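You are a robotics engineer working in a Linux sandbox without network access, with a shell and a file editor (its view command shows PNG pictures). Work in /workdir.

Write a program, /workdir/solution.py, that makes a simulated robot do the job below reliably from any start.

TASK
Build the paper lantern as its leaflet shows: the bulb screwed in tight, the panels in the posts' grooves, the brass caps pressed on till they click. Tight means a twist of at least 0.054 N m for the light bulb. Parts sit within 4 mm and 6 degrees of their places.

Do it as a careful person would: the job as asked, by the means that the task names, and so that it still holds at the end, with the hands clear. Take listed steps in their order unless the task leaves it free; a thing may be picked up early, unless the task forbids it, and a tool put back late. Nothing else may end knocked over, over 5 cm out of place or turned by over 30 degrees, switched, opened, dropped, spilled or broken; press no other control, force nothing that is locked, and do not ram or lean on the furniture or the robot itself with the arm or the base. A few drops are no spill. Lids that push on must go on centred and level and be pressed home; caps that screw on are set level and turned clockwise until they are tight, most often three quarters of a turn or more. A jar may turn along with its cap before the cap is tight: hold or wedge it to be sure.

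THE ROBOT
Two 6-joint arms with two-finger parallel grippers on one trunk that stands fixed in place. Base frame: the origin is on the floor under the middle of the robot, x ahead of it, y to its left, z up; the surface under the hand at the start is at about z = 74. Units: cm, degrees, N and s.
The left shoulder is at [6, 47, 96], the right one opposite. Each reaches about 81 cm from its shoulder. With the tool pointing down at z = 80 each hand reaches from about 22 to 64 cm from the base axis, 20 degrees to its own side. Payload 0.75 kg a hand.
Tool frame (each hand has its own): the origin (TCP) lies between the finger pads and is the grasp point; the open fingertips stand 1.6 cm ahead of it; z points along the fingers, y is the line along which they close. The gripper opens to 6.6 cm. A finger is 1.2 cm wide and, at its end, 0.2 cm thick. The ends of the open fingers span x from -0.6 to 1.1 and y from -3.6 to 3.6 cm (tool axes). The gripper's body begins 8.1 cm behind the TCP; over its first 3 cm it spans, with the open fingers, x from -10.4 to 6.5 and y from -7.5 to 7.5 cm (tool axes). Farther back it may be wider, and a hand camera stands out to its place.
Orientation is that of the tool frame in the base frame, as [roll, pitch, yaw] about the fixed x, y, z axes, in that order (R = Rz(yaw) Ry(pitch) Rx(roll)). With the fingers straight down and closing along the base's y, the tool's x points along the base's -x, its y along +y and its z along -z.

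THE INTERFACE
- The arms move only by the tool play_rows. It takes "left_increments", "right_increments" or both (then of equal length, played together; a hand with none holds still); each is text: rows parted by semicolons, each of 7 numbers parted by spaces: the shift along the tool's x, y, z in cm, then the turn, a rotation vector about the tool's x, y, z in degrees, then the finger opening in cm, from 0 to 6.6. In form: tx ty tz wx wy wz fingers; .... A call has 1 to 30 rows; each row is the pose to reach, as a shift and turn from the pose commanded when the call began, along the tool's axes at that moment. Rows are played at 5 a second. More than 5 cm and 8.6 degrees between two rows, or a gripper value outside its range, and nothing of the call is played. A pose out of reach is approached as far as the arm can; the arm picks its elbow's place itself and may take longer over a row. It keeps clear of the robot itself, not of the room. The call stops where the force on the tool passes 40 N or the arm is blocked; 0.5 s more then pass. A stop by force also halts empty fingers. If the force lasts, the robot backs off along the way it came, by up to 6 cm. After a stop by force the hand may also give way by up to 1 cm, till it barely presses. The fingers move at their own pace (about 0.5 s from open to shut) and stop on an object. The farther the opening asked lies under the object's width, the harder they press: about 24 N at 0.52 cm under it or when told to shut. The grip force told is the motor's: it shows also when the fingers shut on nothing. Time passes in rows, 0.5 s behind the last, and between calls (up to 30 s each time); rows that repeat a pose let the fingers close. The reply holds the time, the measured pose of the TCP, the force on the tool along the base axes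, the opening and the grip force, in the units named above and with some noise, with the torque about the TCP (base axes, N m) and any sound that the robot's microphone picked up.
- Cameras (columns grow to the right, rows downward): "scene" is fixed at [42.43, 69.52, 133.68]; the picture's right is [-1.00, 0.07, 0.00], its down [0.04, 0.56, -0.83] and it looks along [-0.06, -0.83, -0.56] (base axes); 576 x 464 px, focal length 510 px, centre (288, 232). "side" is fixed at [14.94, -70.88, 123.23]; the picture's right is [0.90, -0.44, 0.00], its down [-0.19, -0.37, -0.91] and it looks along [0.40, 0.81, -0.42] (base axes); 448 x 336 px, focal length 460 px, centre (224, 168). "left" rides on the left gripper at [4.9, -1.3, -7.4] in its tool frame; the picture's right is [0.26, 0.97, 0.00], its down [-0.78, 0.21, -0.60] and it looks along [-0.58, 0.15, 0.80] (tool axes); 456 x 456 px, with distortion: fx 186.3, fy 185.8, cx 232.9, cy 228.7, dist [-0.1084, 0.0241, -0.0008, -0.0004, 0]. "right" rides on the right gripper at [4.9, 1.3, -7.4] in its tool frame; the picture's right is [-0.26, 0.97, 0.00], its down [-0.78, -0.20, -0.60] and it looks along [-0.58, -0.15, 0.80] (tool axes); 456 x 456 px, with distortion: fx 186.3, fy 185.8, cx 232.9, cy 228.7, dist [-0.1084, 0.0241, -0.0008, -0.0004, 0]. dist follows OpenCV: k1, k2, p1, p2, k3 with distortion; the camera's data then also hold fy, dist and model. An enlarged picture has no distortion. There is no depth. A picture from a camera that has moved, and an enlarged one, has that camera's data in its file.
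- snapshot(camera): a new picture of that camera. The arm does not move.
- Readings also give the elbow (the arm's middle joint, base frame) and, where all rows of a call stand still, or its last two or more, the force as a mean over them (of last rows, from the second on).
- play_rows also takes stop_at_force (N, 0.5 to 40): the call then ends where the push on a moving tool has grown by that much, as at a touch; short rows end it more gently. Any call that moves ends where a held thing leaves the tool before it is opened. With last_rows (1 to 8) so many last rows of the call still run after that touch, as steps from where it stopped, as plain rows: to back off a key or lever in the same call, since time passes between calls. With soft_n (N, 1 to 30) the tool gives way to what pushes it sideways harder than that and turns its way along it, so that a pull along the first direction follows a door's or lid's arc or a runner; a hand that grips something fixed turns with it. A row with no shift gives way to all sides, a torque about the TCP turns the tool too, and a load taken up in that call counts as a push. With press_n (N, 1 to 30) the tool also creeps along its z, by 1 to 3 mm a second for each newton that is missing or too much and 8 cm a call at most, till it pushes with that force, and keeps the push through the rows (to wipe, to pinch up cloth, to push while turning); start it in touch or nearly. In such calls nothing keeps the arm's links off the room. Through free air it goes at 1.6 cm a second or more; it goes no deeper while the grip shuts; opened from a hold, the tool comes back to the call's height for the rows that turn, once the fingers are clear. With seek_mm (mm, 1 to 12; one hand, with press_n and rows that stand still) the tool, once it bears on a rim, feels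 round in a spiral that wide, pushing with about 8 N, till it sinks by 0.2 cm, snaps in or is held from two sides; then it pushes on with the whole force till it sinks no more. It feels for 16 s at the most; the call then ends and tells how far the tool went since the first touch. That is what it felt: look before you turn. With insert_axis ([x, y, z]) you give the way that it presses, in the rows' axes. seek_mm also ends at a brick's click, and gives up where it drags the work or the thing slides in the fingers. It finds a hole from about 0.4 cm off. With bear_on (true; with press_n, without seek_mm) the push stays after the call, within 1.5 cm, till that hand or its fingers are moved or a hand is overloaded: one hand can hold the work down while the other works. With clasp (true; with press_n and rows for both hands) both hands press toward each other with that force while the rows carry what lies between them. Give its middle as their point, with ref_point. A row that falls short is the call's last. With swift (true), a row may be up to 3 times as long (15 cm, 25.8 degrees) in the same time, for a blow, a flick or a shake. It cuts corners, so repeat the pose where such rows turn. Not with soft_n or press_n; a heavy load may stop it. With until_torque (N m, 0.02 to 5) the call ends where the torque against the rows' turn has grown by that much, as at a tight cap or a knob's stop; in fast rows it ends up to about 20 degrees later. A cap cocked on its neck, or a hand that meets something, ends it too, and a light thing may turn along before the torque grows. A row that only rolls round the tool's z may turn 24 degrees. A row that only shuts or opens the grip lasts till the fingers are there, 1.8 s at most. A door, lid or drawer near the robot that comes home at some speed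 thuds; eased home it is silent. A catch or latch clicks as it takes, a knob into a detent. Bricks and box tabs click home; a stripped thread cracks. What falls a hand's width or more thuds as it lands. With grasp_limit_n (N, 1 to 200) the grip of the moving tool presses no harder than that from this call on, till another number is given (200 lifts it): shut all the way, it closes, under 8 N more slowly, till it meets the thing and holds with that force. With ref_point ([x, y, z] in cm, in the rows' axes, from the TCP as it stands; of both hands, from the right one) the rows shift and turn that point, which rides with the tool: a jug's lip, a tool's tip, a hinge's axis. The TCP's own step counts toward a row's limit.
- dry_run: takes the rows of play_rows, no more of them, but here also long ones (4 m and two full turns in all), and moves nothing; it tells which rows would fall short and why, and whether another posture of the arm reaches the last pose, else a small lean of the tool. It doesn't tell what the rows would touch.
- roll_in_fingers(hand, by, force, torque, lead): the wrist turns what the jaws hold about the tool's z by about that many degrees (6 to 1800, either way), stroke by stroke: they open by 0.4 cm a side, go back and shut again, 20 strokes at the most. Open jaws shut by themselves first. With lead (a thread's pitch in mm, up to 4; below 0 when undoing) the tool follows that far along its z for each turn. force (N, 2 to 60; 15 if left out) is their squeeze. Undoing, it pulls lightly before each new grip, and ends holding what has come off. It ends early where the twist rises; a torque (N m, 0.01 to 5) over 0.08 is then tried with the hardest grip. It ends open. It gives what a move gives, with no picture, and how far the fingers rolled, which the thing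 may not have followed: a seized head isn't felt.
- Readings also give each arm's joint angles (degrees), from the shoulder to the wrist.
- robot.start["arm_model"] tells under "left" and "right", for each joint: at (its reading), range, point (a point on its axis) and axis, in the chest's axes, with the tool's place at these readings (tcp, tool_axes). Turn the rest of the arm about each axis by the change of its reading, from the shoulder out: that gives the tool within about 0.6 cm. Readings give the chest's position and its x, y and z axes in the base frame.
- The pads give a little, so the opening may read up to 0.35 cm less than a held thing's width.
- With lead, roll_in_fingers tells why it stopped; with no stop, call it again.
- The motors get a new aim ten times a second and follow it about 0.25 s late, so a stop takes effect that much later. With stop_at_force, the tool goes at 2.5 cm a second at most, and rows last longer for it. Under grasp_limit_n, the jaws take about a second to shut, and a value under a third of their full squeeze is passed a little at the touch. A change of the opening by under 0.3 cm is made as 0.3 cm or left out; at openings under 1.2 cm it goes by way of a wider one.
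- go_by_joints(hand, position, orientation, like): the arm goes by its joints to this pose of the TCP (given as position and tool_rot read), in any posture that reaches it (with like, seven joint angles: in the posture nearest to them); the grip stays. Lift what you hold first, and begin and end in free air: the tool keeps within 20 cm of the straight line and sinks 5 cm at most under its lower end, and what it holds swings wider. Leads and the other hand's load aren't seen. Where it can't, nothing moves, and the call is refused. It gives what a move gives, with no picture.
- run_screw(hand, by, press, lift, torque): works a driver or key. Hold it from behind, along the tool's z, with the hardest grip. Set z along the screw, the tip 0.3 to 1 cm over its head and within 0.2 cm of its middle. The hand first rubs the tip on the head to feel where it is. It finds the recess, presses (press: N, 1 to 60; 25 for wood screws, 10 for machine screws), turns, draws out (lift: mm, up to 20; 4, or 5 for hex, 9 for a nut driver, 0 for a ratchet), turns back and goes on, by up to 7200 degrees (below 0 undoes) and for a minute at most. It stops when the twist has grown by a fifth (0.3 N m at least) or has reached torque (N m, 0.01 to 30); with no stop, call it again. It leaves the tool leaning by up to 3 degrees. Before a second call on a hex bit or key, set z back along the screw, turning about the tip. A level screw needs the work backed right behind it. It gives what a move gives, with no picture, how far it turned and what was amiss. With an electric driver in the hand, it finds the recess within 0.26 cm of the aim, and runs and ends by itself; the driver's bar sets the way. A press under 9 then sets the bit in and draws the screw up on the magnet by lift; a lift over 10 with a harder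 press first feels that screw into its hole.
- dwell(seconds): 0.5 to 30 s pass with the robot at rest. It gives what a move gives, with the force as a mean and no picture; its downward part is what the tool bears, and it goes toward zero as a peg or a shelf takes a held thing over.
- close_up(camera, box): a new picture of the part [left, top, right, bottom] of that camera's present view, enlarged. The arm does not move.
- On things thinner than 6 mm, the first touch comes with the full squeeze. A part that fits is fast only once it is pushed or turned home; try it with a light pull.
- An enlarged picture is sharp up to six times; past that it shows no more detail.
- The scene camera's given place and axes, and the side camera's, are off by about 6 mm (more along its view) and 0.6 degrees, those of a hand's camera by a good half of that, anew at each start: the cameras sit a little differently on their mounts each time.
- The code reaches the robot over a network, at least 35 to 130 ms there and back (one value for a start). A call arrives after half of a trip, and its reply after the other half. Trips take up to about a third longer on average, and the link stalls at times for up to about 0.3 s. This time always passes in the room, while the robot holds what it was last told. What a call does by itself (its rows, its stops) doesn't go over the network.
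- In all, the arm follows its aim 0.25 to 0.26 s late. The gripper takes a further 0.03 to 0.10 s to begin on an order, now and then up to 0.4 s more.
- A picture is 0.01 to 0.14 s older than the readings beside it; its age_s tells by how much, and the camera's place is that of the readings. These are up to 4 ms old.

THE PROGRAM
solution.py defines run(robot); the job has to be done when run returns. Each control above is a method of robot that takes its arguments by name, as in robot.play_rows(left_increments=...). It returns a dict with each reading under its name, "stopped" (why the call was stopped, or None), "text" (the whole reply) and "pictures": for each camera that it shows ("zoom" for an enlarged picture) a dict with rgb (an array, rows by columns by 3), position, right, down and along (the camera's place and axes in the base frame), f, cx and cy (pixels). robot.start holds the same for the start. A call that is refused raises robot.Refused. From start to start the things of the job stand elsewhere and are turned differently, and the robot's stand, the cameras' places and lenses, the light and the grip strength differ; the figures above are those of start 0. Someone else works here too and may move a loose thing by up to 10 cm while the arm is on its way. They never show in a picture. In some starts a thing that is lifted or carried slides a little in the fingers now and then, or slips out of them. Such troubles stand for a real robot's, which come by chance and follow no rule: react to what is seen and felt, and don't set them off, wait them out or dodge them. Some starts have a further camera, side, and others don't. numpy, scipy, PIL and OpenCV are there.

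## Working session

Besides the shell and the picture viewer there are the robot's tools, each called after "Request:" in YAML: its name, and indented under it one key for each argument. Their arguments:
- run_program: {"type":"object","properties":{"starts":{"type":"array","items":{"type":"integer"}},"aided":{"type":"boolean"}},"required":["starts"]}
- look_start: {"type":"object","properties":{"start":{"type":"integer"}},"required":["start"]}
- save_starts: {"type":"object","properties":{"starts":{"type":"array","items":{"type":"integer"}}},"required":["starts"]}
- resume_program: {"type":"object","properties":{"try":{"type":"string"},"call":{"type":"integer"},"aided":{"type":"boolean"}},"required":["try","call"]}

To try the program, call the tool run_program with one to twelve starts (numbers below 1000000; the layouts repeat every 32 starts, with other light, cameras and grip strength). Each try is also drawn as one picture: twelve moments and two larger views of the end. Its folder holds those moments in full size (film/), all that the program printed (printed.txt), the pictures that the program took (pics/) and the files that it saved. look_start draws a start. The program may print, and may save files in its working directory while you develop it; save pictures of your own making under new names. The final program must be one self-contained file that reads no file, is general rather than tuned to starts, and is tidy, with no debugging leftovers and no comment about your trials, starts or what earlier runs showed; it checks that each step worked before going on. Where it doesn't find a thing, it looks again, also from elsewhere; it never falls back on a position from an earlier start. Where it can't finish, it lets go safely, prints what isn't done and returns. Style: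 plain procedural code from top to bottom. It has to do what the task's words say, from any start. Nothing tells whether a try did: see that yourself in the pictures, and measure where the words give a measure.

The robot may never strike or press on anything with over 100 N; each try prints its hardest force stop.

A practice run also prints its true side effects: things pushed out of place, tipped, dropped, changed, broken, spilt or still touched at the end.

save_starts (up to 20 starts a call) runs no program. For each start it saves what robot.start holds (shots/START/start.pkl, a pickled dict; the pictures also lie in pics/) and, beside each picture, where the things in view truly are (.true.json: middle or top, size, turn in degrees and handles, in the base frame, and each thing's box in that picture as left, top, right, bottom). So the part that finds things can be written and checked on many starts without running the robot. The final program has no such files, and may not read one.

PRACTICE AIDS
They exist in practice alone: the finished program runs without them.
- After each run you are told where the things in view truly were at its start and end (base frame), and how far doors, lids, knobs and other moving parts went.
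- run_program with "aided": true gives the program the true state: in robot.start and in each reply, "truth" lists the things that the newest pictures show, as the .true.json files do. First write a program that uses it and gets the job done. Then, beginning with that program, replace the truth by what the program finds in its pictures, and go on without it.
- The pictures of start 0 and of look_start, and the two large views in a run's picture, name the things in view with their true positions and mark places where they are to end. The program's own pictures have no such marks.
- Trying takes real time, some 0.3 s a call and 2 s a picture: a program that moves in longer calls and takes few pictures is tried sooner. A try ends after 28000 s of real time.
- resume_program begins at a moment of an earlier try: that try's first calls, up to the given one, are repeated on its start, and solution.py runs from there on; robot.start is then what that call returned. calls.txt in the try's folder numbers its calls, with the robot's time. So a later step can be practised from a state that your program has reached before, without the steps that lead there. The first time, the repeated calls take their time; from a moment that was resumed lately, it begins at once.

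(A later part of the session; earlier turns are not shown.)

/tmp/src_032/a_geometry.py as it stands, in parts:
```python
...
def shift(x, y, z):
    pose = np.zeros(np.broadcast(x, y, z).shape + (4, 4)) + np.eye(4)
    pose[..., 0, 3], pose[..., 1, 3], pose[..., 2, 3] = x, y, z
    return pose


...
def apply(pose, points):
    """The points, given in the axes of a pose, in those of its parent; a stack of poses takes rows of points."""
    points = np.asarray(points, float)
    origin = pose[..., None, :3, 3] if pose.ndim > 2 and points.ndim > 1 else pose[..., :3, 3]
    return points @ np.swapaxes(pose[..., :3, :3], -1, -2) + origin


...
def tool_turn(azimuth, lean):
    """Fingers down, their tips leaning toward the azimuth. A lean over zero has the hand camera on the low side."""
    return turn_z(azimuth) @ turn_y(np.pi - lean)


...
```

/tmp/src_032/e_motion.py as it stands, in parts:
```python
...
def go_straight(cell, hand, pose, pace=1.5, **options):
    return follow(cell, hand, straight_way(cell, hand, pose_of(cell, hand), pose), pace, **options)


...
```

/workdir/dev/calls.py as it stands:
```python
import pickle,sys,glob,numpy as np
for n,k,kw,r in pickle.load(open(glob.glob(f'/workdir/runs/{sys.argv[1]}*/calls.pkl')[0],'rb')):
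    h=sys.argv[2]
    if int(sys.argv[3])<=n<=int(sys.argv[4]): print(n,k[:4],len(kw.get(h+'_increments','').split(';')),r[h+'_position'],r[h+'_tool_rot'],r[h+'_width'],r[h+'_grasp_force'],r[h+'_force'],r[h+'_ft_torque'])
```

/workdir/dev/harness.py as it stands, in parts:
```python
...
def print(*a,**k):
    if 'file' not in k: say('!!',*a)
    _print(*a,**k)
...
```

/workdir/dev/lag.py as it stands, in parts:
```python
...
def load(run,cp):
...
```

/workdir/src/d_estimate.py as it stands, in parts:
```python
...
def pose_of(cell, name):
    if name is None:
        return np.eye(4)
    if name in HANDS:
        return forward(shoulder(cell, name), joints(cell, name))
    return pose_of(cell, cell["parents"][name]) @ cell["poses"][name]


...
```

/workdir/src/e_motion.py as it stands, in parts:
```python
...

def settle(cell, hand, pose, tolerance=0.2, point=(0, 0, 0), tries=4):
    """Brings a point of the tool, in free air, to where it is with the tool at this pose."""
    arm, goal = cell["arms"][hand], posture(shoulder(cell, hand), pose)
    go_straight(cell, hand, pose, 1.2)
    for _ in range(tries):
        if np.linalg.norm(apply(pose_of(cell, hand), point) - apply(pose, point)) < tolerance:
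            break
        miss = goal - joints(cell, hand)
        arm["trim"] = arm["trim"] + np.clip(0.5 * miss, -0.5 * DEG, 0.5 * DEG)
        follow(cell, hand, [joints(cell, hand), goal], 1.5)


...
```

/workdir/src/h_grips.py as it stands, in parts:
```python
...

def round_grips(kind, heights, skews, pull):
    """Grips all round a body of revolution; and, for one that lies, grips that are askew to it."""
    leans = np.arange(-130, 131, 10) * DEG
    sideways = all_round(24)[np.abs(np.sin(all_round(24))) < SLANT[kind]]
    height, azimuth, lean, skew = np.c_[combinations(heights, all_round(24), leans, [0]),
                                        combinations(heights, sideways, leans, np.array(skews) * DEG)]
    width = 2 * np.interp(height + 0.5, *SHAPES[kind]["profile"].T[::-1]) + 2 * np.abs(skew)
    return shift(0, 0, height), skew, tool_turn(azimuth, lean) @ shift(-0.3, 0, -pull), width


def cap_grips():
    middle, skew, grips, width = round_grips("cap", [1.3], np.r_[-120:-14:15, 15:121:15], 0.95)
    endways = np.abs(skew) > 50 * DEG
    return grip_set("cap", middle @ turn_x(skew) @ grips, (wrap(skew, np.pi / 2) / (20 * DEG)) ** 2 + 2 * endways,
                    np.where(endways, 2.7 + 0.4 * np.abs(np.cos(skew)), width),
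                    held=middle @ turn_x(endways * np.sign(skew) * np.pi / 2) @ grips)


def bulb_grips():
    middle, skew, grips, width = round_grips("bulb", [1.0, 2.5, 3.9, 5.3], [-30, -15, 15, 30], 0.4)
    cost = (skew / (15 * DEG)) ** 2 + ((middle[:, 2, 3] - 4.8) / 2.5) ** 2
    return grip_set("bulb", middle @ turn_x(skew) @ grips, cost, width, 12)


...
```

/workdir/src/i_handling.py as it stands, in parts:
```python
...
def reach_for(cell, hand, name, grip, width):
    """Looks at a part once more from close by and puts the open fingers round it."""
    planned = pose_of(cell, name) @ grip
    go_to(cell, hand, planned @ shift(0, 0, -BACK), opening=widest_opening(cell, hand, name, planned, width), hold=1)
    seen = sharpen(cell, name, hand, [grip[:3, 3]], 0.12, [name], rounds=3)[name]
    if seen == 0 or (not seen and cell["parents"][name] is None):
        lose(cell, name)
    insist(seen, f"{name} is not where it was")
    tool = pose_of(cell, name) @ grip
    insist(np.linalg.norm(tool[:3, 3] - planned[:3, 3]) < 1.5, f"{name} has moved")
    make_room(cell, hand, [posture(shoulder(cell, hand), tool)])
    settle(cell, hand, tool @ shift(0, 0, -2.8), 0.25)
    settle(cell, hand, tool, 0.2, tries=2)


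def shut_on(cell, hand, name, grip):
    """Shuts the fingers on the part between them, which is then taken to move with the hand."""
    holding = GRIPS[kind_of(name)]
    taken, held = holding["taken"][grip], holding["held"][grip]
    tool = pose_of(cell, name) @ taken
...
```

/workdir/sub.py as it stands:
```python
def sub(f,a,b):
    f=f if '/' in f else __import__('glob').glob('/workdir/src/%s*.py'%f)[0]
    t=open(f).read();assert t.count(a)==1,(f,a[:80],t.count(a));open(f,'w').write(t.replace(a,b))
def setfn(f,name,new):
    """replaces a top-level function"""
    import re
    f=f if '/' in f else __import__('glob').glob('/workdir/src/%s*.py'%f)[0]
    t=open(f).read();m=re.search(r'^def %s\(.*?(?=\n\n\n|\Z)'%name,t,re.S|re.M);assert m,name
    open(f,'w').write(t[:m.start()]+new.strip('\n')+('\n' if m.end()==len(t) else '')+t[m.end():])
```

Request:
resume_program:
  try: "032_start33"
  call: 278

```text
start 33: the program ran to its end; ended at 666 s after 78 calls; force stops 1, the hardest at 44 N; side effects: none; picture: runs/033_start33/film.png
truly, at the start (base frame, cm): lantern base middle [54.1, -18.1, 76.4], turned -177.0 degrees; lantern post middle [35.5, 3.3, 82.8], turned -90.0 degrees; lantern post middle [35.5, -1.9, 82.8], turned 90.0 degrees; lantern post middle [35.5, -7.1, 82.8], turned 0.0 degrees; lantern post middle [35.5, -12.3, 82.8], turned -90.0 degrees; paper panel middle [47.3, 0.0, 81.1], turned -90.0 degrees; paper panel middle [51.7, 0.0, 81.1], turned -90.0 degrees; paper panel middle [55.3, 0.0, 81.1], turned -90.0 degrees; paper panel middle [59.7, 0.0, 81.1], turned -90.0 degrees; lantern top frame middle [55.1, -36.9, 76.3], turned -112.0 degrees; light bulb middle [31.8, -36.8, 75.5], turned 71.0 degrees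; brass post cap middle [43.0, -27.9, 74.8], turned -53.0 degrees; brass post cap middle [41.8, 6.1, 74.8], turned 105.0 degrees; brass post cap middle [38.3, -30.0, 74.8], turned -10.0 degrees; brass post cap middle [37.3, -18.5, 74.8], turned -93.0 degrees; orange cassette case middle [44.8, 65.2, 79.8], turned -90.0 degrees
truly, at the end (base frame, cm): lantern base middle [47.8, -16.9, 76.4], turned 180.0 degrees; lantern post middle [42.3, -22.3, 83.6], turned 0.0 degrees; lantern post middle [53.2, -11.6, 83.6], turned -180.0 degrees; lantern post middle [53.1, -22.3, 83.6], turned 90.0 degrees; lantern post middle [42.4, -11.5, 83.6], turned -90.0 degrees; paper panel middle [47.7, -11.6, 83.5], turned 179.0 degrees; paper panel middle [51.7, 0.0, 81.1], turned -90.0 degrees; paper panel middle [55.3, 0.0, 81.1], turned -90.0 degrees; paper panel middle [59.7, 0.0, 81.1], turned -90.0 degrees; lantern top frame middle [55.1, -36.9, 76.3], turned -112.0 degrees; light bulb middle [47.8, -16.9, 80.7], turned -51.0 degrees; brass post cap middle [43.0, -27.9, 74.8], turned -53.0 degrees; brass post cap middle [41.8, 6.1, 74.8], turned 105.0 degrees; brass post cap middle [38.3, -30.0, 74.8], turned -10.0 degrees; brass post cap middle [37.3, -18.5, 74.8], turned -93.0 degrees; carousel column middle [33.5, 43.0, 77.6], turned 90.0 degrees
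```

```bash
cd /workdir && ./lg 033 | cut -c1-220 | head -90
```

```text
== /workdir/runs/033_start33/log.txt
[278 0s] planned 29 other 32 30.00 -1.01
[278 0s] pick_up right post 4 lean 60 az 0 at [0.   0.15 9.76] [35.38  3.36 74.07] yaw -89.6 tilt 0.2
[285 519s]   -> line_up None sd 0.152 mm [353.8  33.4 783.6] deg [ -0.3  -0.3 -88.7]
[285 519s]   -> pick_up width 1.49
[285 519s] best_regrip ((-7.7444138640755265), 'right', np.int64(29)) 0.65
[285 519s] regrip right [ 42.5  -43.42  74.04] yaw -150.0 tilt 0.0 lean 60 az -60 -> lean 30 az -60
[288 526s]   -> line_up None sd 0.110 mm [ 421.6 -436.3  784.5] deg [  -1.8   -1.1 -151.2]
[289 528s]   -> hover mm [-0.1 -1.4 -0.8] deg [-0.  -0.3 -0.1]
[290 529s]   -> ease_in mm [-0.4 -1.4  0.4] deg [-0.1 -0.2  0.3] F [-0. -0. -1.] read [-3.3 -0.8  7.5]
[295 540s]   -> line_up None sd 0.141 mm [ 426.6 -429.1  781.9] deg [   1.7   -0.6 -149. ]
[295 540s] after mm [-1.6 -0.9 -1.9] deg [0.9 1.  0.7]
[295 540s] ===== fit_next post
[299 550s]   -> line_up base sd 0.052 mm [-51.4 -61.2  40.7] deg [ 2.6 -6.  -0.7]
[300 552s]   -> hover mm [-1.1 -0.4 -0.9] deg [-0.1  0.1  0.2]
[301 553s]   -> ease_in mm [1.1 0.6 1.6] deg [ 0.1 -0.3  0.5] F [-0.56 -0.57 -1.2 ] read [4.5 1.8 7.2]
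[302 556s]   -> ease_in mm [ 2.2 -0.   4.3] deg [ 0.2 -0.5 -0.2] F [-0.28 -0.28 -1.5 ] read [-4.9 -2.8  9.7]
[303 557s]   -> ease_in mm [-1.6  0.1 -2.3] deg [-0.1  0.1  0.1] F [0. 0. 0.] read [ 1.4 -0.2 -3.6]
[306 560s]   -> line_up base sd 0.057 mm [-58.  -41.5  40.4] deg [11.9  5.7 -0.2]
[307 562s]   -> hover mm [ 0.2 -0.1 -0.3] deg [-0.2  0.1  0.1]
[308 563s]   -> ease_in mm [ 0.2 -1.3 -0.6] deg [-0.5 -0.2  0.3] F [ 0.57 -0.57 -1.2 ] read [-7.2 -0.7  4.2]
[309 565s]   -> ease_in mm [ 0.8 -4.1 -3.4] deg [-0.8  0.   0.1] F [ 0.28 -0.28 -1.5 ] read [ 8.   3.4 -2.4]
[310 566s]   -> ease_in mm [-0.3 -3.1 -1.9] deg [-0.4 -0.1  0.1] F [-0.  -0.  -1.5] read [1.4 0.3 3.9]
[311 567s]   -> ease_in mm [-0.2 -2.8 -0.1] deg [-0.4 -0.1 -0.2] F [-0. -0. -3.] read [-0.6 -1.3 10.4]
[312 567s]   -> line_up base sd 0.122 mm [-54.4 -54.1   7.7] deg [ 2.  -0.4 -1.8]
[312 567s] let_go right post 4 [ 42.33 -22.29  74.8 ] yaw -1.7 tilt 2.1 lean 26 az 89
[315 571s]   -> is_seated post 4 2 True mm [ 0.1 -0.   0.2] deg [-0.4  0.1  0.4]
[315 571s] CHECKPOINT fit_next 5
[315 571s] planned 166 other 103 30.00 -2.14
[315 571s] pick_up right panel 1 lean -50 az 89 at [ 1.31 -0.   12.87] [47.45  0.09 74.46] yaw 90.1 tilt 1.9
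[324 597s]   -> line_up None sd 0.173 mm [475.    2.8 790.8] deg [-1.5 -2.  89.9]
[324 597s]   -> pick_up width 0.40
[324 597s] best_regrip ((-7.3810247390192565), 'right', np.int64(166)) 0.76
[324 597s] regrip right [ 30.48 -31.43  74.04] yaw 90.0 tilt 0.0 lean -50 az 90 -> lean -20 az 90
[329 604s]   -> line_up None sd 0.112 mm [ 301.8 -315.4  784.4] deg [ 0.1  0.8 90.3]
[330 606s]   -> hover mm [-0.6  0.6 -0.2] deg [0.2 0.2 0.3]
[331 607s]   -> ease_in mm [-0.2  1.2 -0.3] deg [-0.  -0.1  0.1] F [-0. -0. -1.] read [0.7 0.1 6.3]
[337 620s]   -> line_up None sd 0.177 mm [ 303.1 -315.   784.2] deg [ 0.2 -0.1 89.8]
[337 620s] after mm [0.6 0.4 1.2] deg [ 0.1 -0.4 -0.2]
[337 620s] ===== fit_next panel
[341 633s]   -> line_up base sd 0.054 mm [  3.1  63.8 196.5] deg [ 0.3  0.3 11.4]
[342 635s]   -> hover mm [-0.5 -0.1 -0. ] deg [ 0.1  0.1 -0.2]
[343 636s]   -> ease_in mm [-0.2  0.1 -1.1] deg [ 0.1  0.2 -0.1] F [0. 0. 0.] read [8.9 9.  2.1]
[344 642s]   -> ease_in mm [-0.1  0.6 -0.7] deg [ 0.1  0.  -0. ] F [0. 0. 0.] read [-6.9 -7.5 -3.8]
[345 646s]   -> ease_in mm [ 0.5 -0.6 -0.6] deg [-0.2  0.  -0.1] F [0. 0. 0.] read [-7.2 -7.3 -3.1]
[346 650s]   -> ease_in mm [ 0.2 -0.7 -0.5] deg [ 0.1  0.1 -0.1] F [0. 0. 0.] read [-6.3 -7.5 -3.2]
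[348 650s]   -> line_up base sd 0.028 mm [  1.   52.7 150.2] deg [-0.2  0.1 -0.1]
[348 650s]   -> in_grooves True [[[0.5, -0.05], [10.29, -0.13]], [[0.2, 10.41], [0.03, 0.61]]]
[349 652s]   -> ease_in mm [-0.1  0.3 -2.1] deg [-0.  -0.  -0.1] F [-0. -0. -0.] read [1.2 1.1 2.5]
[350 654s]   -> ease_in mm [-0.9  0.1 -1. ] deg [-0.1  0.1 -0. ] F [-0. -0. -0.] read [1.1 0.8 2.5]
[351 656s]   -> ease_in mm [-0.8  1.4  1.1] deg [ 0.1 -0.3  0.1] F [-0. -0. -1.] read [-0.9 -0.1  6.1]
[351 656s] let_go right panel 1 [ 47.65 -11.35  76.94] yaw 0.1 tilt 0.3 lean -20 az 0
[354 659s]   -> is_seated panel 1 0 True mm [-0.6 -0.2  0.2] deg [ 0.4  0.1 -0.3]
[354 659s] CHECKPOINT fit_next 6
[356 666s] END real 942s cpu 13s
```

```bash
cd /workdir && grep -h "reply" runs/032_start*/log.txt | grep -v "heard: a snap\|snap" | cut -c1-200 | head -30; ./lg 032_start33 | sed -n '/^\[94 /,/^\[143 /p' | cut -c1-200 | head -50
```

```text
[501 904s]    reply play_rows stopped in row 6 (left hand): the held thing left the tool; the commanded pose is now the measured one
[101 215s]    reply play_rows stopped in row 1 (right hand): the force on the tool passed its limit at 44 N (the readings are from after the stop); the commanded pose is now the measured one
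[566 1056s]    reply play_rows stopped in row 4 (right hand): the held thing left the tool; the commanded pose is now the measured one
[645 1196s]    reply play_rows stopped in row 9 (left hand): the held thing left the tool; the commanded pose is now the measured one
[667 1238s]    reply play_rows heard: pop, pop, pop
[569 1002s]    reply play_rows stopped in row 6 (left hand): the held thing left the tool; the commanded pose is now the measured one
[673 1158s]    reply play_rows stopped in row 10 (right hand): the held thing left the tool; the commanded pose is now the measured one
[448 876s]    reply play_rows stopped in row 6 (left hand): the held thing left the tool; the commanded pose is now the measured one
[528 989s]    reply play_rows heard: thud
[552 1019s]    reply play_rows left hand out of reach, approached as far as the arm can: row 6 (row 6: joint 2 at its end (1 is at the shoulder); short by 0.3 cm and 0.0 degrees)
[448 820s]    reply play_rows stopped in row 7 (right hand): the held thing left the tool; the commanded pose is now the measured one
[541 980s]    reply play_rows stopped in row 5 (right hand): the held thing left the tool; the commanded pose is now the measured one
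[680 1210s]    reply play_rows stopped in row 6 (left hand): the held thing left the tool; the commanded pose is now the measured one
[446 798s]    reply play_rows stopped in row 3 (right hand): the held thing left the tool; the commanded pose is now the measured one
[482 868s]    reply play_rows stopped in row 2 (right hand): the held thing left the tool; the commanded pose is now the measured one
[534 969s]    reply play_rows stopped in row 4 (right hand): the held thing left the tool; the commanded pose is now the measured one
[586 1081s]    reply play_rows stopped in row 3 (right hand): the held thing left the tool; the commanded pose is now the measured one
[472 919s]    reply play_rows stopped in row 3 (right hand): the held thing left the tool; the commanded pose is now the measured one
[530 1003s]    reply play_rows stopped in row 3 (right hand): the held thing left the tool; the commanded pose is now the measured one
[504 959s]    reply play_rows stopped in row 5 (left hand): the held thing left the tool; the commanded pose is now the measured one
[401 782s]    reply play_rows stopped in row 1 (right hand): the force on the tool passed its limit at 48 N (the readings are from after the stop); the commanded pose is now the measured one
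[424 815s]    reply play_rows stopped in row 4 (right hand): the held thing left the tool; the commanded pose is now the measured one
[521 974s]    reply play_rows stopped in row 6 (left hand): the held thing left the tool; the commanded pose is now the measured one
[596 1137s]    reply play_rows stopped in row 5 (right hand): the held thing left the tool; the commanded pose is now the measured one
[94 201s]   -> slide_base [ 48.2  -16.46  74.04] yaw 0.6 tilt 0.0
[94 201s] CHECKPOINT set_base 0
[94 201s] ===== fit_next bulb
[94 201s] pick_up right bulb lean -5 az -53 at [-0.45  0.    0.77] [ 32.86 -33.28  74.81] yaw -109.6 tilt 77.1
[101 215s]    reply play_rows stopped in row 1 (right hand): the force on the tool passed its limit at 44 N (the readings are from after the stop); the commanded pose is now the measured one
[103 218s] lose bulb
[103 218s] !! Trouble: bulb is no longer in the hand.
[105 218s]   -> is_at bulb True
[105 218s] pick_up right bulb lean 4 az -29 at [-0.34  0.    1.36] [ 32.88 -33.31  74.89] yaw -110.1 tilt 79.3
[115 239s]   -> line_up None sd 0.142 mm [ 319.6 -333.2  793.3] deg [ 76.1  51.  -84.9]
[115 239s]   -> pick_up width 1.58
[115 239s] put_down right [ 30.55 -23.33  74.84] yaw -90.0 tilt 79.0
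[119 243s]   -> line_up None sd 0.134 mm [ 304.4 -235.8  792. ] deg [ 60.1  61.1 -74.3]
[120 244s]   -> hover mm [0.3 0.4 0.5] deg [-0.  -0.3 -0.2]
[121 245s]   -> ease_in mm [-2.2  0.1  1.1] deg [-0.  -0.1  0.1] F [-0. -0. -1.] read [-1.4 -0.8 19.1]
[121 245s] let_go right bulb [ 30.56 -23.4   75.07] yaw -90.0 tilt 78.9 lean 3 az -93
[124 249s] pick_up right bulb lean 39 az 91 at [-0.49  0.    5.41] [ 30.62 -23.52  74.84] yaw -89.0 tilt 78.8
[133 269s]   -> line_up None sd 0.145 mm [ 300.8 -236.5  790.7] deg [ 60.   61.  -72.9]
[133 269s]   -> pick_up width 3.40
[137 278s]   -> line_up base sd 0.048 mm [-0.1 -1.6 78.3] deg [ -0.8   0.4 120.1]
[138 279s]   -> hover mm [-0.2  0.5 -0.2] deg [ 0.2  0.3 -0. ]
[139 280s]   -> ease_in mm [-1.   1.4  0.2] deg [0.1 0.7 0.1] F [-0. -0. -2.] read [-4.  -1.2  7.2]
[140 280s]   -> line_up base sd 0.101 mm [ 0.4 -0.1 39.2] deg [ -0.4  -0.5 120.2]
[140 280s] let_go right bulb [ 48.28 -16.48  77.96] yaw 120.9 tilt 0.6 lean -39 az 119
[143 284s]   -> is_seated bulb 0 True mm [ 0.1 -0.5  1. ] deg [ -0.3   0.2 119.1]
```

```bash
cd /workdir && python3 dev/calls.py 032_start33 right 95 104 | cut -c1-220; grep -l "at 48 N" runs/032_start*/log.txt; cat src/a_geometry.py | sed -n 95,179p
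```

```text
95 play 24 [32.13, -33.14, 79.89] [-175.5, -2.1, -108.8] 3.63 0.0 [4.4, 2.6, -3.2] [-0.16, 0.12, 0.01]
97 play 2 [32.43, -33.47, 78.2] [-175.4, -2.3, -107.5] 3.63 0.0 [-1.3, 0.8, 3.5] [-0.08, 0.09, 0.02]
98 play 3 [32.49, -33.67, 75.73] [-175.7, -2.6, -107.4] 3.66 0.8 [-6.9, -3.1, 14.9] [0.07, 0.44, -0.06]
99 play 1 [32.54, -33.67, 75.72] [-175.4, -2.7, -107.4] 3.76 3.8 [-11.3, -4.8, 29.0] [-0.01, 0.86, 0.12]
100 play 1 [32.59, -33.68, 75.71] [-175.7, -2.4, -107.1] 3.8 4.9 [-13.1, -5.9, 35.6] [-0.02, 1.06, 0.14]
101 play 3 [32.42, -33.6, 75.67] [-176.0, -2.5, -106.6] 3.46 2.3 [-2.6, 0.3, 10.4] [0.11, 0.28, 0.12]
102 go_b 1 [32.5, -33.63, 75.72] [-176.0, -2.3, -106.4] 3.7 0.1 [1.3, 0.8, 3.9] [-0.12, 0.23, -0.02]
103 play 6 [32.43, -33.68, 80.23] [-176.1, -2.4, -106.5] 0.0 16.3 [1.3, 0.6, -3.9] [-0.05, 0.13, -0.04]
runs/032_start46/log.txt

def unit(vectors):
    return vectors / np.maximum(np.linalg.norm(vectors, axis=-1, keepdims=True), 1e-12)


def wrap(angle, period=2 * np.pi):
    return (angle + period / 2) % period - period / 2


def heading(vector):
    return np.arctan2(vector[..., 1], vector[..., 0])


def combinations(*values):
    """One flat array for each list of values; together they hold every combination."""
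    return [grid.ravel() for grid in np.meshgrid(*values, indexing="ij")]


def flat_pose(x, y, yaw, z=TABLE):
    return shift(x, y, z) @ turn_z(yaw)


def levelled(pose, z):
    return flat_pose(pose[0, 3], pose[1, 3], heading(pose[:3, 0]), z)


def tool_turn(azimuth, lean):
    """Fingers down, their tips leaning toward the azimuth. A lean over zero has the hand camera on the low side."""
    return turn_z(azimuth) @ turn_y(np.pi - lean)


def between(start, end, parts):
    """Poses on the straight way from one pose to another."""
    twist = to_twist(inverse(start) @ end)
    return np.array([start @ from_twist(twist * part) for part in parts])


# ---------------------------------------------------------------- the arms' joints

SHOULDER = {"left": shift(6, 47, 96), "right": shift(6, -47, 96)}
JOINT_SIGN = {"left": np.array([-1, 1, 1, -1, 1, -1]), "right": np.ones(6)}
JOINT_RANGE = DEG * np.array([[-150, -80, 23, -150, 11, -172], [150, 70.5, 168, 150, 124, 172]])
ELBOW, FOREARM, HAND_LENGTH = np.array([5.955, 0, 30.0]), 30.0, 19.975


def link_poses(shoulder, q):
    """The frames of the six joints, then that of the tool."""
    waist = shoulder @ turn_z(q[..., 0])
    upper = waist @ turn_y(q[..., 1])
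    elbow = upper @ shift(*ELBOW) @ turn_y(q[..., 2])
    fore = elbow @ shift(0, 0, FOREARM) @ turn_z(q[..., 3])
    wrist = fore @ turn_y(q[..., 4])
    roll = wrist @ turn_z(q[..., 5])
    return waist, upper, elbow, fore, wrist, roll, roll @ shift(0, 0, HAND_LENGTH)


def forward(shoulder, q):
    return link_poses(shoulder, q)[6]


def joint_twists(links):
    """Columns: the twist of each joint in the base frame."""
    axes = np.array([link[:3, k] for link, k in zip(links, (2, 1, 1, 2, 1, 2))])
    points = np.array([link[:3, 3] for link in links[:6]])
    return np.c_[np.cross(points, axes), axes].T


def posture(shoulder, pose):
    """The joint angles for a tool pose, elbow up and wrist bent forward. Out of reach, the arm is straight."""
    pose = inverse(shoulder) @ pose
    wrist = pose[..., :3, 3] - HAND_LENGTH * pose[..., :3, 2]
    upper, crook = np.linalg.norm(ELBOW), np.arctan2(ELBOW[0], ELBOW[2])
    cosine = np.clip(((wrist ** 2).sum(-1) - upper ** 2 - FOREARM ** 2) / (2 * upper * FOREARM), -1, 1)
    bend = np.arccos(cosine)
    waist = heading(wrist)
    pitch = (np.arctan2(np.hypot(wrist[..., 0], wrist[..., 1]), wrist[..., 2])
             - np.arctan2(FOREARM * np.sin(bend), upper + FOREARM * cosine))
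    rot = turn_y(-pitch - bend) @ turn_z(-waist) @ pose
    return np.stack([waist, pitch - crook, bend + crook, np.arctan2(rot[..., 1, 2], rot[..., 0, 2]),
                     np.arccos(np.clip(rot[..., 2, 2], -1, 1)), np.arctan2(rot[..., 2, 1], -rot[..., 2, 0])], -1)


def joint_room(q):
    """How far the joint that is nearest to the end of its range is from that end."""
    return np.minimum(q - JOINT_RANGE[0], JOINT_RANGE[1] - q).min(-1)
```

```bash
cd /workdir && python3 dev/calls.py 032_start46 right 394 404 | cut -c1-220; ./lg 032_start46 | sed -n '/^\[39[0-9] /,/^\[41[0-9] /p' | cut -c1-200 | head -20; sed -n 1,162p src/b_shapes.py
```

```text
394 play 3 [39.13, -7.47, 93.93] [-178.6, 8.7, 145.3] 3.61 0.1 [0.8, 1.2, 2.4] [-0.07, -0.04, 0.01]
395 play 5 [38.43, -6.93, 98.7] [-178.8, 8.7, 145.5] 3.61 0.0 [1.7, 1.4, -3.7] [0.1, -0.15, 0.0]
397 play 26 [29.61, -19.17, 79.72] [179.4, 30.1, -172.2] 3.61 0.0 [-0.2, 0.5, 3.3] [-0.13, -0.09, -0.12]
399 play 3 [30.39, -18.83, 78.28] [179.5, 30.3, -172.1] 3.61 0.1 [-1.7, -3.1, 3.5] [-0.08, -0.08, -0.14]
400 play 4 [31.91, -18.55, 76.01] [179.1, 30.6, -172.3] 3.69 1.9 [-7.0, -6.6, 10.1] [-0.3, 0.11, -0.21]
401 play 3 [32.13, -18.72, 76.01] [179.4, 30.8, -172.1] 1.63 25.2 [1.2, 1.5, -1.3] [0.08, 0.09, -0.03]
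402 go_b 1 [32.12, -18.84, 76.02] [179.6, 30.7, -172.1] 1.67 2.4 [-0.6, -0.3, -0.4] [0.07, 0.08, 0.0]
403 play 10 [31.91, -18.96, 80.29] [179.9, 29.9, -172.1] 1.6 21.6 [-0.6, -0.1, -5.1] [0.14, 0.03, 0.12]
[390 754s]   -> hover mm [-0.2 -0.1  0.4] deg [-0.   0.2 -0.2]
[391 755s]   -> ease_in mm [-0.2 -0.5  0.8] deg [-0.1  0.2 -0. ] F [0. 0. 0.] read [0.2 0.1 1.4]
[392 756s]   -> ease_in mm [ 0.7 -1.   1.3] deg [-0.2 -0.2 -0.2] F [-0. -0. -2.] read [ 3.2  2.4 11.3]
[393 756s]   -> line_up base sd 0.067 mm [  1.5   1.  164.1] deg [-0.2 -0.2 89.5]
[393 756s] let_go right frame [39.01 -6.23 90.42] yaw 147.5 tilt 0.3 lean 10 az -30
[396 760s]   -> is_seated frame 0 True mm [ 0.2  0.6 -0. ] deg [-0.4 -0.6 89.9]
[396 760s] CHECKPOINT fit_next 10
[396 760s] ===== fit_next cap
[396 760s] pick_up right cap 2 lean 30 az 13 at [-0.97  0.    1.52] [ 32.7  -16.69  74.84] yaw -138.2 tilt 90.4
[401 782s]    reply play_rows stopped in row 1 (right hand): the force on the tool passed its limit at 48 N (the readings are from after the stop); the commanded pose is now the measured one
[404 786s]   -> line_up None sd 0.104 mm [ 329.2 -176.7  792.9] deg [ 121.5   12.  -123. ]
[404 786s]   -> pick_up width 1.60
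[407 793s]   -> line_up frame sd 0.027 mm [-55.2  54.8  38.2] deg [ -0.4   0.8 -14.6]
[408 794s]   -> hover mm [-0.1  0.5  0.4] deg [ 0.1  0.2 -0.1]
[409 796s]   -> ease_in mm [-1.5  2.4 -3.3] deg [0.3 0.9 0.3] F [-0.  -0.  -1.5] read [1.5 0.2 5.5]
[410 796s]   -> line_up frame sd 0.069 mm [-55.3  55.9  11.4] deg [  0.5  -0.5 -14.3]


# ---------------------------------------------------------------- the shapes of the parts
# A shape has lines (two ends and the normals of the two faces that meet there), perhaps the profile
# of a turned body, and boxes (low and high corner) that it fills. Each part stands on its z = 0.

CORNERS = np.array([(1, 1), (-1, 1), (-1, -1), (1, -1)])
PITCH = 5.44
BASE_TOP, HOLE_FLOOR, SOCKET_TOP = 2.8, 0.8, 4.78
POST_SHOULDER, POST_TIP = 15.48, 17.6
PANEL_HALF, PANEL_HEIGHT = 4.9, 13.4
PLATE, HANDLE_LOW, HANDLE_TOP = 1.0, 3.22, 4.63
POST_TOP = HOLE_FLOOR + POST_SHOULDER
KNOB, KNOB_HEIGHT = 0.85, 1.85
SLOTS = {**{f"post {k + 1}": shift(0, y, 0) for k, y in enumerate((-7.8, -2.6, 2.6, 7.8))},
         **{f"panel {k + 1}": flat_pose(x, 4.5, np.pi / 2, 0.4) for k, x in enumerate((12, 16, 20, 24))}}


def outline(points, normal):
    points = np.array(points, float)
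    return [(start, end, normal, normal) for start, end in zip(points, np.roll(points, -1, 0))]


def circle(x, y, z, radius, normal=Z):
    angles = np.arange(20) * np.pi / 10
    return outline([(x + 1.008 * radius * np.cos(a), y + 1.008 * radius * np.sin(a), z) for a in angles], normal)


def prism(points, low, high):
    """The edges of an upright prism whose cross-section runs anticlockwise."""
    points = np.c_[points, np.zeros(len(points))]
    ends = np.roll(points, -1, 0)
    normals = unit(np.cross(ends - points, Z))
    lines = []
    for start, end, normal, before in zip(points, ends, normals, np.roll(normals, 1, 0)):
        lines.append((start + high * Z, end + high * Z, normal, Z))
        lines.append((start + low * Z, end + low * Z, normal, -Z))
        if np.cross(before, normal)[2] > 0:
            lines.append((start + low * Z, start + high * Z, before, normal))
    return lines


def block(x, y, low, high):
    return (-x, -y, low), (x, y, high)


def make_shape(lines, solid, profile=None, more_boxes=()):
    return {"lines": np.array(lines, float).reshape(-1, 4, 3), "solid": np.array(solid, float).reshape(-1, 2, 3),
            "profile": None if profile is None else np.array(profile, float),
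            "boxes": np.array(list(solid) + list(more_boxes), float).reshape(-1, 2, 3)}


def base_shape():
    lines = prism(7.0 * CORNERS, 0.035, 2.71) + circle(0, 0, SOCKET_TOP, 0.935)
    for corner in CORNERS:
        lines += outline(np.c_[PITCH * corner + 0.84 * CORNERS, [BASE_TOP] * 4], Z)
    socket = [(1.59, BASE_TOP), (1.59, SOCKET_TOP - 0.05), (0.9, SOCKET_TOP - 0.05)]
    return make_shape(lines, [block(7, 7, 0, BASE_TOP - 0.03)], socket, [block(1.5, 1.5, BASE_TOP, SOCKET_TOP)])


def post_shape(grooved=True):
    """The grooves face the post's own +x and +y."""
    half = [(0.8, -0.8)] + grooved * [(0.8, -0.303), (0.4, -0.303), (0.4, 0.303), (0.8, 0.303)]
    section = half + [(0.8, 0.8)] + [(y, x) for x, y in half[::-1]] + [(-0.8, -0.8)]
    pin = [(0.355, POST_SHOULDER), (0.355, 17.1), (0.164, POST_TIP), (0, POST_TIP)]
    return make_shape(prism(section, 0, POST_SHOULDER), [block(0.8, 0.8, 0, POST_SHOULDER)], pin,
                      [block(0.33, 0.33, POST_SHOULDER, POST_TIP)])


def panel_shape():
    """The panel's own x runs along its width."""
    lines = prism(CORNERS * (PANEL_HALF, 0.25), 0, PANEL_HEIGHT)
    window = np.array([(4.23 * a, 0, PANEL_HEIGHT / 2 + 6.02 * b) for a, b in CORNERS])
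    for start, end in zip(window, np.roll(window, -1, 0)):
        inward = unit(np.cross(end - start, Y))
        lines.append((start, end, inward, inward))
    lines += outline(window + 0.25 * Y, Y) + outline(window - 0.25 * Y, -Y)
    return make_shape(lines, [], None, [block(PANEL_HALF, 0.25, 0, PANEL_HEIGHT)])


def frame_shape():
    """The handle runs along the frame's own x."""
    lines = prism(6.7 * CORNERS, 0, PLATE) + prism(4.125 * CORNERS[::-1], 0, PLATE)
    lines += prism(CORNERS * (5.74, 0.61), HANDLE_LOW, HANDLE_TOP)
    boxes = [block(5.74, 0.61, HANDLE_LOW, HANDLE_TOP)]
    for a, b in CORNERS:
        lines += circle(PITCH * a, PITCH * b, PLATE, 0.425) + circle(PITCH * a, PITCH * b, 0, 0.425, -Z)
    for low, high in ((4.125, 6.7), (-6.7, -4.125)):
        boxes += [((low, -6.7, 0), (high, 6.7, PLATE)), ((-6.7, low, 0), (6.7, high, PLATE)),
                  ((0.9 * (low + high) / 2 - 0.6, -0.5, PLATE), (0.9 * (low + high) / 2 + 0.6, 0.5, HANDLE_LOW))]
    return make_shape(lines, boxes)


def racks_shape():
    """The racks of the posts and the panels. They are known by the outlines of what stands in them."""
    lines, solid = [], []
    for name, place in SLOTS.items():
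        half, top = ((0.8, 0.8), POST_SHOULDER) if "post" in name else ((0.25, PANEL_HALF), PANEL_HEIGHT + 0.4)
        lines += prism(place[:2, 3] + CORNERS * half, 2.2, top)
        solid.append((np.r_[place[:2, 3] - half, 0], np.r_[place[:2, 3] + half, top]))
    wood = [block(2.05, 10.6, 0, 2.2), ((9.9, -1, 0), (26.1, 10, 0.4)), ((10.8, 0.5, 0.4), (25.2, 8.5, 2.5))]
    return dict(make_shape(lines, solid), boxes=np.array(wood))


def cap_shape():
    profile = [(0, 0), (0.76, 0), (0.85, 0.09), (0.85, 1.19), (0.6, 1.39), (0.85, 1.85), (0.62, 2.34), (0.05, 2.71),
               (0, 2.71)]
    return make_shape(circle(0, 0, 0, 0.49, -Z), [], profile, [block(0.8, 0.8, 0, 2.6)])


def bulb_shape():
    profile = [(0, 0), (0.3, 0.07), (0.62, 0.3), (0.78, 0.55), (0.78, 1.76), (1.14, 1.76), (1.29, 2.3), (1.47, 3.63),
               (1.74, 4.87), (1.74, 5.84), (1.25, 6.9), (0.45, 7.33), (0, 7.38)]
    return make_shape([], [], profile, [block(0.75, 0.75, 0, 1.76), block(1.35, 1.35, 1.76, 3.6),
                                        block(1.65, 1.65, 3.6, 7.2)])


SHAPES = {"base": base_shape(), "post": post_shape(), "panel": panel_shape(), "frame": frame_shape(),
          "cap": cap_shape(), "bulb": bulb_shape(), "racks": racks_shape()}
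PLAIN_POST = post_shape(False)
GROOVE_LINE = make_shape([((0.8, 0, 2.5), (0.8, 0, POST_SHOULDER - 0.3), X, X)], [])


def kind_of(name):
    return name.rstrip("0123456789 ")


def shape_of(name):
    return SHAPES[kind_of(name)]


# ---------------------------------------------------------------- the shape of an arm

FINGER_TIP = 1.55
TIPS = np.array([0.3, 0, FINGER_TIP])
HAND_BODY = np.array([((-2.5, -7.5, -11.2), (3.2, 7.5, -8.1)), ((-3, -3, -18), (3.5, 3, -11.2)),
                      ((-10.8, -2.6, -15), (-2.5, 2.6, -9))])
CAMERA_STALK = np.array([((3.2, 0.1, -10), (6.3, 2.5, -6.3))])
ARM_LINKS = {1: [((-2.5, -3.5, 0), (2.5, 3.5, 30)), ((-2.5, -3.5, 27), (9, 3.5, 33))],
             2: [((-2.6, -3.3, 0), (2.6, 3.3, 30))], 4: [((-2.8, -3, -2.5), (2.8, 3, 4))]}


def mirrored(boxes):
    return np.sort(boxes * (1, -1, 1), axis=1)


def finger_bodies(tool, opening, slices=(0, 0.5, 1.2, 2.4, 4.2, 9.7)):
    """Both fingers as steps: they widen and thicken from the tip back."""
    finger = np.array([((-0.3 - 0.31 * taper, 0, FINGER_TIP - back),
                        (0.9 + 0.34 * taper, 0.2 + 0.33 * taper, FINGER_TIP - front))
                       for front, back, taper in zip(slices, slices[1:], np.minimum(slices[1:], 6.6))])
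    return [(tool @ shift(0, opening / 2, 0), finger), (tool @ shift(0, -opening / 2, 0), mirrored(finger))]


def body_boxes(hand):
    return np.concatenate([HAND_BODY, CAMERA_STALK if hand == "right" else mirrored(CAMERA_STALK)])


def arm_bodies(hand, links, opening):
    """The arm as bodies: each a pose with the boxes that it carries."""
    return ([(links[k], np.array(boxes, float)) for k, boxes in ARM_LINKS.items()]
            + [(links[6], body_boxes(hand))] + finger_bodies(links[6], opening))
```

```bash
cd /workdir && cat > dev/t_touch.py <<'E'
import pickle,glob,sys,numpy as np
rows=[]
for f in sorted(glob.glob('/workdir/runs/03[12]_start*/calls.pkl')):
    C=pickle.load(open(f,'rb'))
    for i,(n,k,kw,r) in enumerate(C):
        if 'grasp_limit_n' in kw:
            h='left' if 'left_increments' in kw else 'right'
            if r[h+'_position'][2]<77.2:
                prev=[c for c in C[i-4:i]]
                rows.append((prev[-1][3][h+'_force'][2],f.split('/')[3],n,[round(c[3][h+'_force'][2]) for c in prev[-3:]],r[h+'_force'][2],r[h+'_width'],r[h+'_position'][2],bool(r['stopped'])))
rows.sort()
print(len(rows),np.percentile([r[0] for r in rows],[10,25,50,75,90]))
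for r in rows[-22:]: print(r[1:])
E
python3 dev/t_touch.py
```

```text
163 [1.02 2.3  3.1  4.8  8.26]
('032_start39', 515, [3, 2, 7], 5.7, 1.59, 75.37, False)
('032_start37', 503, [5, 7, 7], 8.2, 1.6, 75.76, False)
('032_start37', 93, [4, 5, 7], 2.3, 3.54, 76.42, False)
('031_start38', 549, [3, 2, 8], 5.8, 1.6, 75.45, False)
('032_start45', 573, [5, 8, 8], 4.9, 1.59, 76.25, False)
('031_start40', 485, [1, 3, 8], 5.1, 1.6, 75.21, False)
('032_start39', 568, [3, 8, 10], 8.2, 1.63, 75.48, False)
('032_start46', 401, [3, 4, 10], -1.3, 1.63, 76.01, True)
('031_start35', 633, [2, 3, 11], 5.8, 1.58, 76.18, False)
('032_start41', 457, [-4, 7, 11], 5.5, 1.58, 76.05, False)
('031_start38', 110, [9, 10, 12], 10.0, 3.17, 75.93, False)
('032_start39', 478, [3, 7, 13], 5.5, 1.59, 75.88, False)
('032_start39', 620, [10, 13, 14], 9.1, 1.59, 75.23, False)
('032_start33', 577, [3, 12, 15], 7.1, 1.58, 75.61, False)
('031_start47', 472, [14, 15, 15], 7.9, 1.6, 75.94, False)
('032_start36', 97, [10, 17, 16], 6.9, 3.17, 76.32, False)
('031_start36', 115, [11, 14, 16], 4.9, 3.5, 76.38, False)
('032_start33', 113, [12, 23, 22], 33.9, 1.75, 75.63, False)
('032_start33', 544, [15, 22, 25], 17.0, 1.55, 75.59, False)
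('031_start43', 161, [18, 23, 31], 29.3, 2.69, 75.82, False)
('032_start43', 111, [21, 28, 35], 35.3, 3.62, 76.91, False)
('032_start33', 101, [15, 29, 36], 10.4, 3.46, 75.67, True)
```

```bash
cd /workdir && cat > /tmp/ed22.py <<'E'
from sub import *
sub('e_','''        if np.linalg.norm(apply(pose_of(cell, hand), point) - apply(pose, point)) < tolerance:
            break
        miss = goal''','''        if np.linalg.norm(apply(pose_of(cell, hand), point) - apply(pose, point)) < tolerance or borne(cell, hand):
            break
        miss = goal''')
sub('e_','''def settle(cell, hand''','''def borne(cell, hand):
    """Whether something pushes the hand up harder than the joints' friction explains."""
    return cell["arms"][hand]["force"][2] > 9


def settle(cell, hand''')
sub('i_','''    settle(cell, hand, tool, 0.2, tries=2)


def shut_on''','''    settle(cell, hand, tool, 0.2, tries=2)
    if borne(cell, hand):
        cell["arms"][hand]["trim"] = np.zeros(6)
        go_straight(cell, hand, shift(0, 0, max((pose_of(cell, hand) - tool)[2, 3], 0) + 0.05) @ tool)


def shut_on''')
sub('h_','''def round_grips(kind, heights, skews, pull):''','''def round_grips(kind, heights, pulls, skews):''')
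sub('h_','''    return shift(0, 0, height), skew, tool_turn(azimuth, lean) @ shift(-0.3, 0, -pull), width''','''    grips = tool_turn(azimuth, lean) @ shift(-0.3, 0, -np.interp(height, heights, pulls))
    return shift(0, 0, height), skew, grips, width''')
sub('h_','''round_grips("cap", [1.3], np.r_[-120:-14:15, 15:121:15], 0.95)''','''round_grips("cap", [1.3], [0.95], np.r_[-120:-14:15, 15:121:15])''')
sub('h_','''round_grips("bulb", [1.0, 2.5, 3.9, 5.3], [-30, -15, 15, 30], 0.4)''','''round_grips("bulb", [1.0, 2.5, 3.9, 5.3], [0.9, 0.65, 0.45, 0.4], [-30, -15, 15, 30])''')
E
PYTHONPATH=/workdir python3 /tmp/ed22.py && grep -n '"force"' src/*.py | cut -c1-160; sed -n 1,188p src/d_estimate.py
```

```text
src/e_motion.py:218:    return cell["arms"][hand]["force"][2] > 9


# ---------------------------------------------------------------- where things are: one Kalman filter for all
# Each frame (a shoulder, a camera, a part) has a pose on its parent and six places in the covariance.
# A hand's frame follows from its joints: their readings, a fixed offset and a small passing slack.

SLACK = 0.1 * DEG
JOINT_OFFSETS = DEG * np.array([1.2, 1.0, 0.8, 3.5, 1.5, 1.5])
PICTURE_DOUBT = np.diag([0.008 ** 2] * 3 + [(0.04 * DEG) ** 2] * 3)


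def doubt(shifts, turns_deg, axes=np.eye(4)):
    """A covariance of a twist, from standard deviations along and about the given axes."""
    sizes = np.r_[np.ones(3) * shifts, np.ones(3) * turns_deg * DEG]
    return adjoint(axes) @ np.diag(sizes ** 2) @ adjoint(axes).T


def slot(cell, name):
    first = 6 * cell["slots"].setdefault(name, len(cell["slots"]))
    return slice(first, first + 6)


def set_doubt(cell, name, covariance):
    place = slot(cell, name)
    cell["doubt"][place, :] = cell["doubt"][:, place] = 0
    cell["doubt"][place, place] = covariance


def loosen(cell, name, covariance):
    cell["doubt"][slot(cell, name), slot(cell, name)] += covariance


def set_frame(cell, name, pose, covariance, parent=None):
    cell["poses"][name], cell["parents"][name] = pose, parent
    cell["lost"].pop(name, None)
    set_doubt(cell, name, covariance)


def turn_frame(cell, name, angle):
    """Gives a frame new axes, turned about its z."""
    place, carry = slot(cell, name), adjoint(turn_z(-angle))
    cell["poses"][name] = cell["poses"][name] @ turn_z(angle)
    cell["doubt"][place, :] = carry @ cell["doubt"][place, :]
    cell["doubt"][:, place] = cell["doubt"][:, place] @ carry.T


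def lose(cell, name):
    """Notes that a part has to be sought. One that has left a hand is put out of the way, under that spot."""
    if cell["parents"][name] in HANDS:
        set_frame(cell, name, shift(*pose_of(cell, name)[:2, 3], TABLE * (name == "base")), doubt(1, 1))
    elif cell["parents"][name]:
        cell["rested"][name] = cell["poses"][name], cell["parents"][name]
    cell["lost"][name] = np.r_[pose_of(cell, name)[:2, 3], TABLE]


def copy_of(cell):
    """A cell that can be changed without changing this one."""
    return dict(cell, doubt=cell["doubt"].copy(), arms={hand: dict(cell["arms"][hand]) for hand in HANDS},
                **{key: dict(cell[key]) for key in ("poses", "parents", "slots", "angles", "lost", "unread")})


def parts(cell, *kinds):
    return [name for name in cell["poses"] if kind_of(name) in (kinds or SHAPES)]


def joints(cell, hand):
    return cell["arms"][hand]["read"] + cell["angles"][hand + " offsets"] + cell["angles"][hand + " slack"]


def shoulder(cell, hand):
    return cell["poses"][hand + " shoulder"]


def pose_of(cell, name):
    if name is None:
        return np.eye(4)
    if name in HANDS:
        return forward(shoulder(cell, name), joints(cell, name))
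    return pose_of(cell, cell["parents"][name]) @ cell["poses"][name]


def sensitivity(cell, name):
    """How the frame moves, as a twist in the base frame, with each entry of the filter."""
    if name is None:
        return np.zeros((6, len(cell["doubt"])))
    if name in HANDS:
        result = sensitivity(cell, name + " shoulder")
        twists = joint_twists(link_poses(shoulder(cell, name), joints(cell, name)))
        result[:, slot(cell, name + " offsets")] = result[:, slot(cell, name + " slack")] = twists
        return result
    result = sensitivity(cell, cell["parents"][name])
    result[:, slot(cell, name)] += adjoint(pose_of(cell, name))
    return result


def relation(cell, seen_from, name):
    """The pose of one frame in the axes of another, and its sensitivity as a twist in its own axes."""
    pose = pose_of(cell, name)
    rows = adjoint(inverse(pose)) @ (sensitivity(cell, name) - sensitivity(cell, seen_from))
    return inverse(pose_of(cell, seen_from)) @ pose, rows


def point_doubt(cell, seen_from, name, points):
    """The largest standard deviation of any of the points on one frame against another frame."""
    rows = relation(cell, seen_from, name)[1]
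    spread = rows @ cell["doubt"] @ rows.T
    levers = [adjoint(shift(*-np.array(point, float)))[:3] for point in points]
    return np.sqrt(max(np.linalg.eigvalsh(lever @ spread @ lever.T)[-1] for lever in levers))


def absorb(cell, rows, spread, information, twist=np.zeros(6)):
    """Takes in what was learned about a relation: its likeliest twist, and the information gained on it."""
    gain = cell["doubt"] @ rows.T @ np.linalg.inv(spread)
    cell["doubt"] -= gain @ (spread - np.linalg.inv(np.linalg.inv(spread) + information)) @ gain.T
    step = gain @ twist
    cell["doubt"] = (cell["doubt"] + cell["doubt"].T) / 2 + np.diag((0.04 * step) ** 2)
    if twist.any():
        for name in cell["poses"]:
            cell["poses"][name] = cell["poses"][name] @ from_twist(step[slot(cell, name)])
        for name in cell["angles"]:
            cell["angles"][name] = cell["angles"][name] + step[slot(cell, name)]


def set_reading(cell, hand, read):
    """New joint readings. The farther a joint has turned, the less is known of its slack."""
    arm, place = cell["arms"][hand], slot(cell, hand + " slack")
    kept = np.exp(-np.abs(read - arm["read"]) / (15 * DEG))
    arm["read"] = read
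    cell["angles"][hand + " slack"] = cell["angles"][hand + " slack"] * kept
    cell["doubt"][place, :] *= kept[:, None]
    cell["doubt"][:, place] *= kept
    loosen(cell, hand + " slack", np.diag((1 - kept ** 2) * SLACK ** 2))


def read_pose(reply, hand):
    roll, pitch, yaw = np.array(reply[hand + "_tool_rot"]) * DEG
    return shift(*reply[hand + "_position"]) @ turn_z(yaw) @ turn_y(pitch) @ turn_x(roll)


def listen(cell, reply):
    """Counts the caps that have snapped on and not popped off again."""
    heard = " ".join(line for line in reply["text"].splitlines() if line.startswith("heard"))
    cell["snaps"] += heard.count("snap") + heard.count("click") - heard.count("pop")
    return reply


def note(cell, reply):
    """Takes the readings from a reply of the robot."""
    for hand in HANDS:
        set_reading(cell, hand, posture(SHOULDER[hand], read_pose(reply, hand)))
        cell["arms"][hand].update(width=reply[hand + "_width"], force=np.array(reply[hand + "_force"]))
    return listen(cell, reply)


def given_pose(picture):
    pose = shift(*picture["position"])
    left, _, right = np.linalg.svd(np.c_[picture["right"], picture["down"], picture["along"]])
    pose[:3, :3] = left @ right
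    return pose


def make_view(camera, picture):
    return {"camera": camera, "rgb": picture["rgb"], "dist": picture.get("dist"),
            "focal": np.array([picture["f"], picture.get("fy", picture["f"])]),
            "centre": np.array([picture["cx"], picture["cy"]]) - 0.5, "size": np.array(picture["rgb"].shape[1::-1])}


def start_cell(robot):
    cell = {"robot": robot, "doubt": np.zeros((216, 216)), "slots": {}, "poses": {}, "parents": {}, "angles": {},
            "arms": {}, "lenses": {}, "scenery": [], "ceiling": [], "reserved": [], "lost": {},
            "unread": {}, "tried": [], "rested": {}, "fitted": {}, "snaps": 0, "random": np.random.default_rng(1)}
    for hand in HANDS:
        read = posture(SHOULDER[hand], read_pose(robot.start, hand))
        cell["arms"][hand] = {"read": read, "aim": read, "opening": 6.6, "holds": None, "lift": 0}
        set_frame(cell, hand + " shoulder", SHOULDER[hand], doubt(0.45, 0.6))
        for name, sizes in ((" offsets", JOINT_OFFSETS), (" slack", np.full(6, SLACK))):
            cell["angles"][hand + name] = np.zeros(6)
            set_doubt(cell, hand + name, np.diag(sizes ** 2))
    for name, picture in robot.start["pictures"].items():
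        camera = name + " camera"
        cell["lenses"][camera] = make_view(camera, picture)
        if name in HANDS:
            mount = inverse(read_pose(robot.start, name)) @ given_pose(picture)
            set_frame(cell, camera, mount, doubt((0.35, 0.35, 0.6), 0.35), name)
        else:
            set_frame(cell, camera, given_pose(picture), doubt((0.6, 0.6, 1.3), 0.6))
    note(cell, robot.start)
    return cell
```

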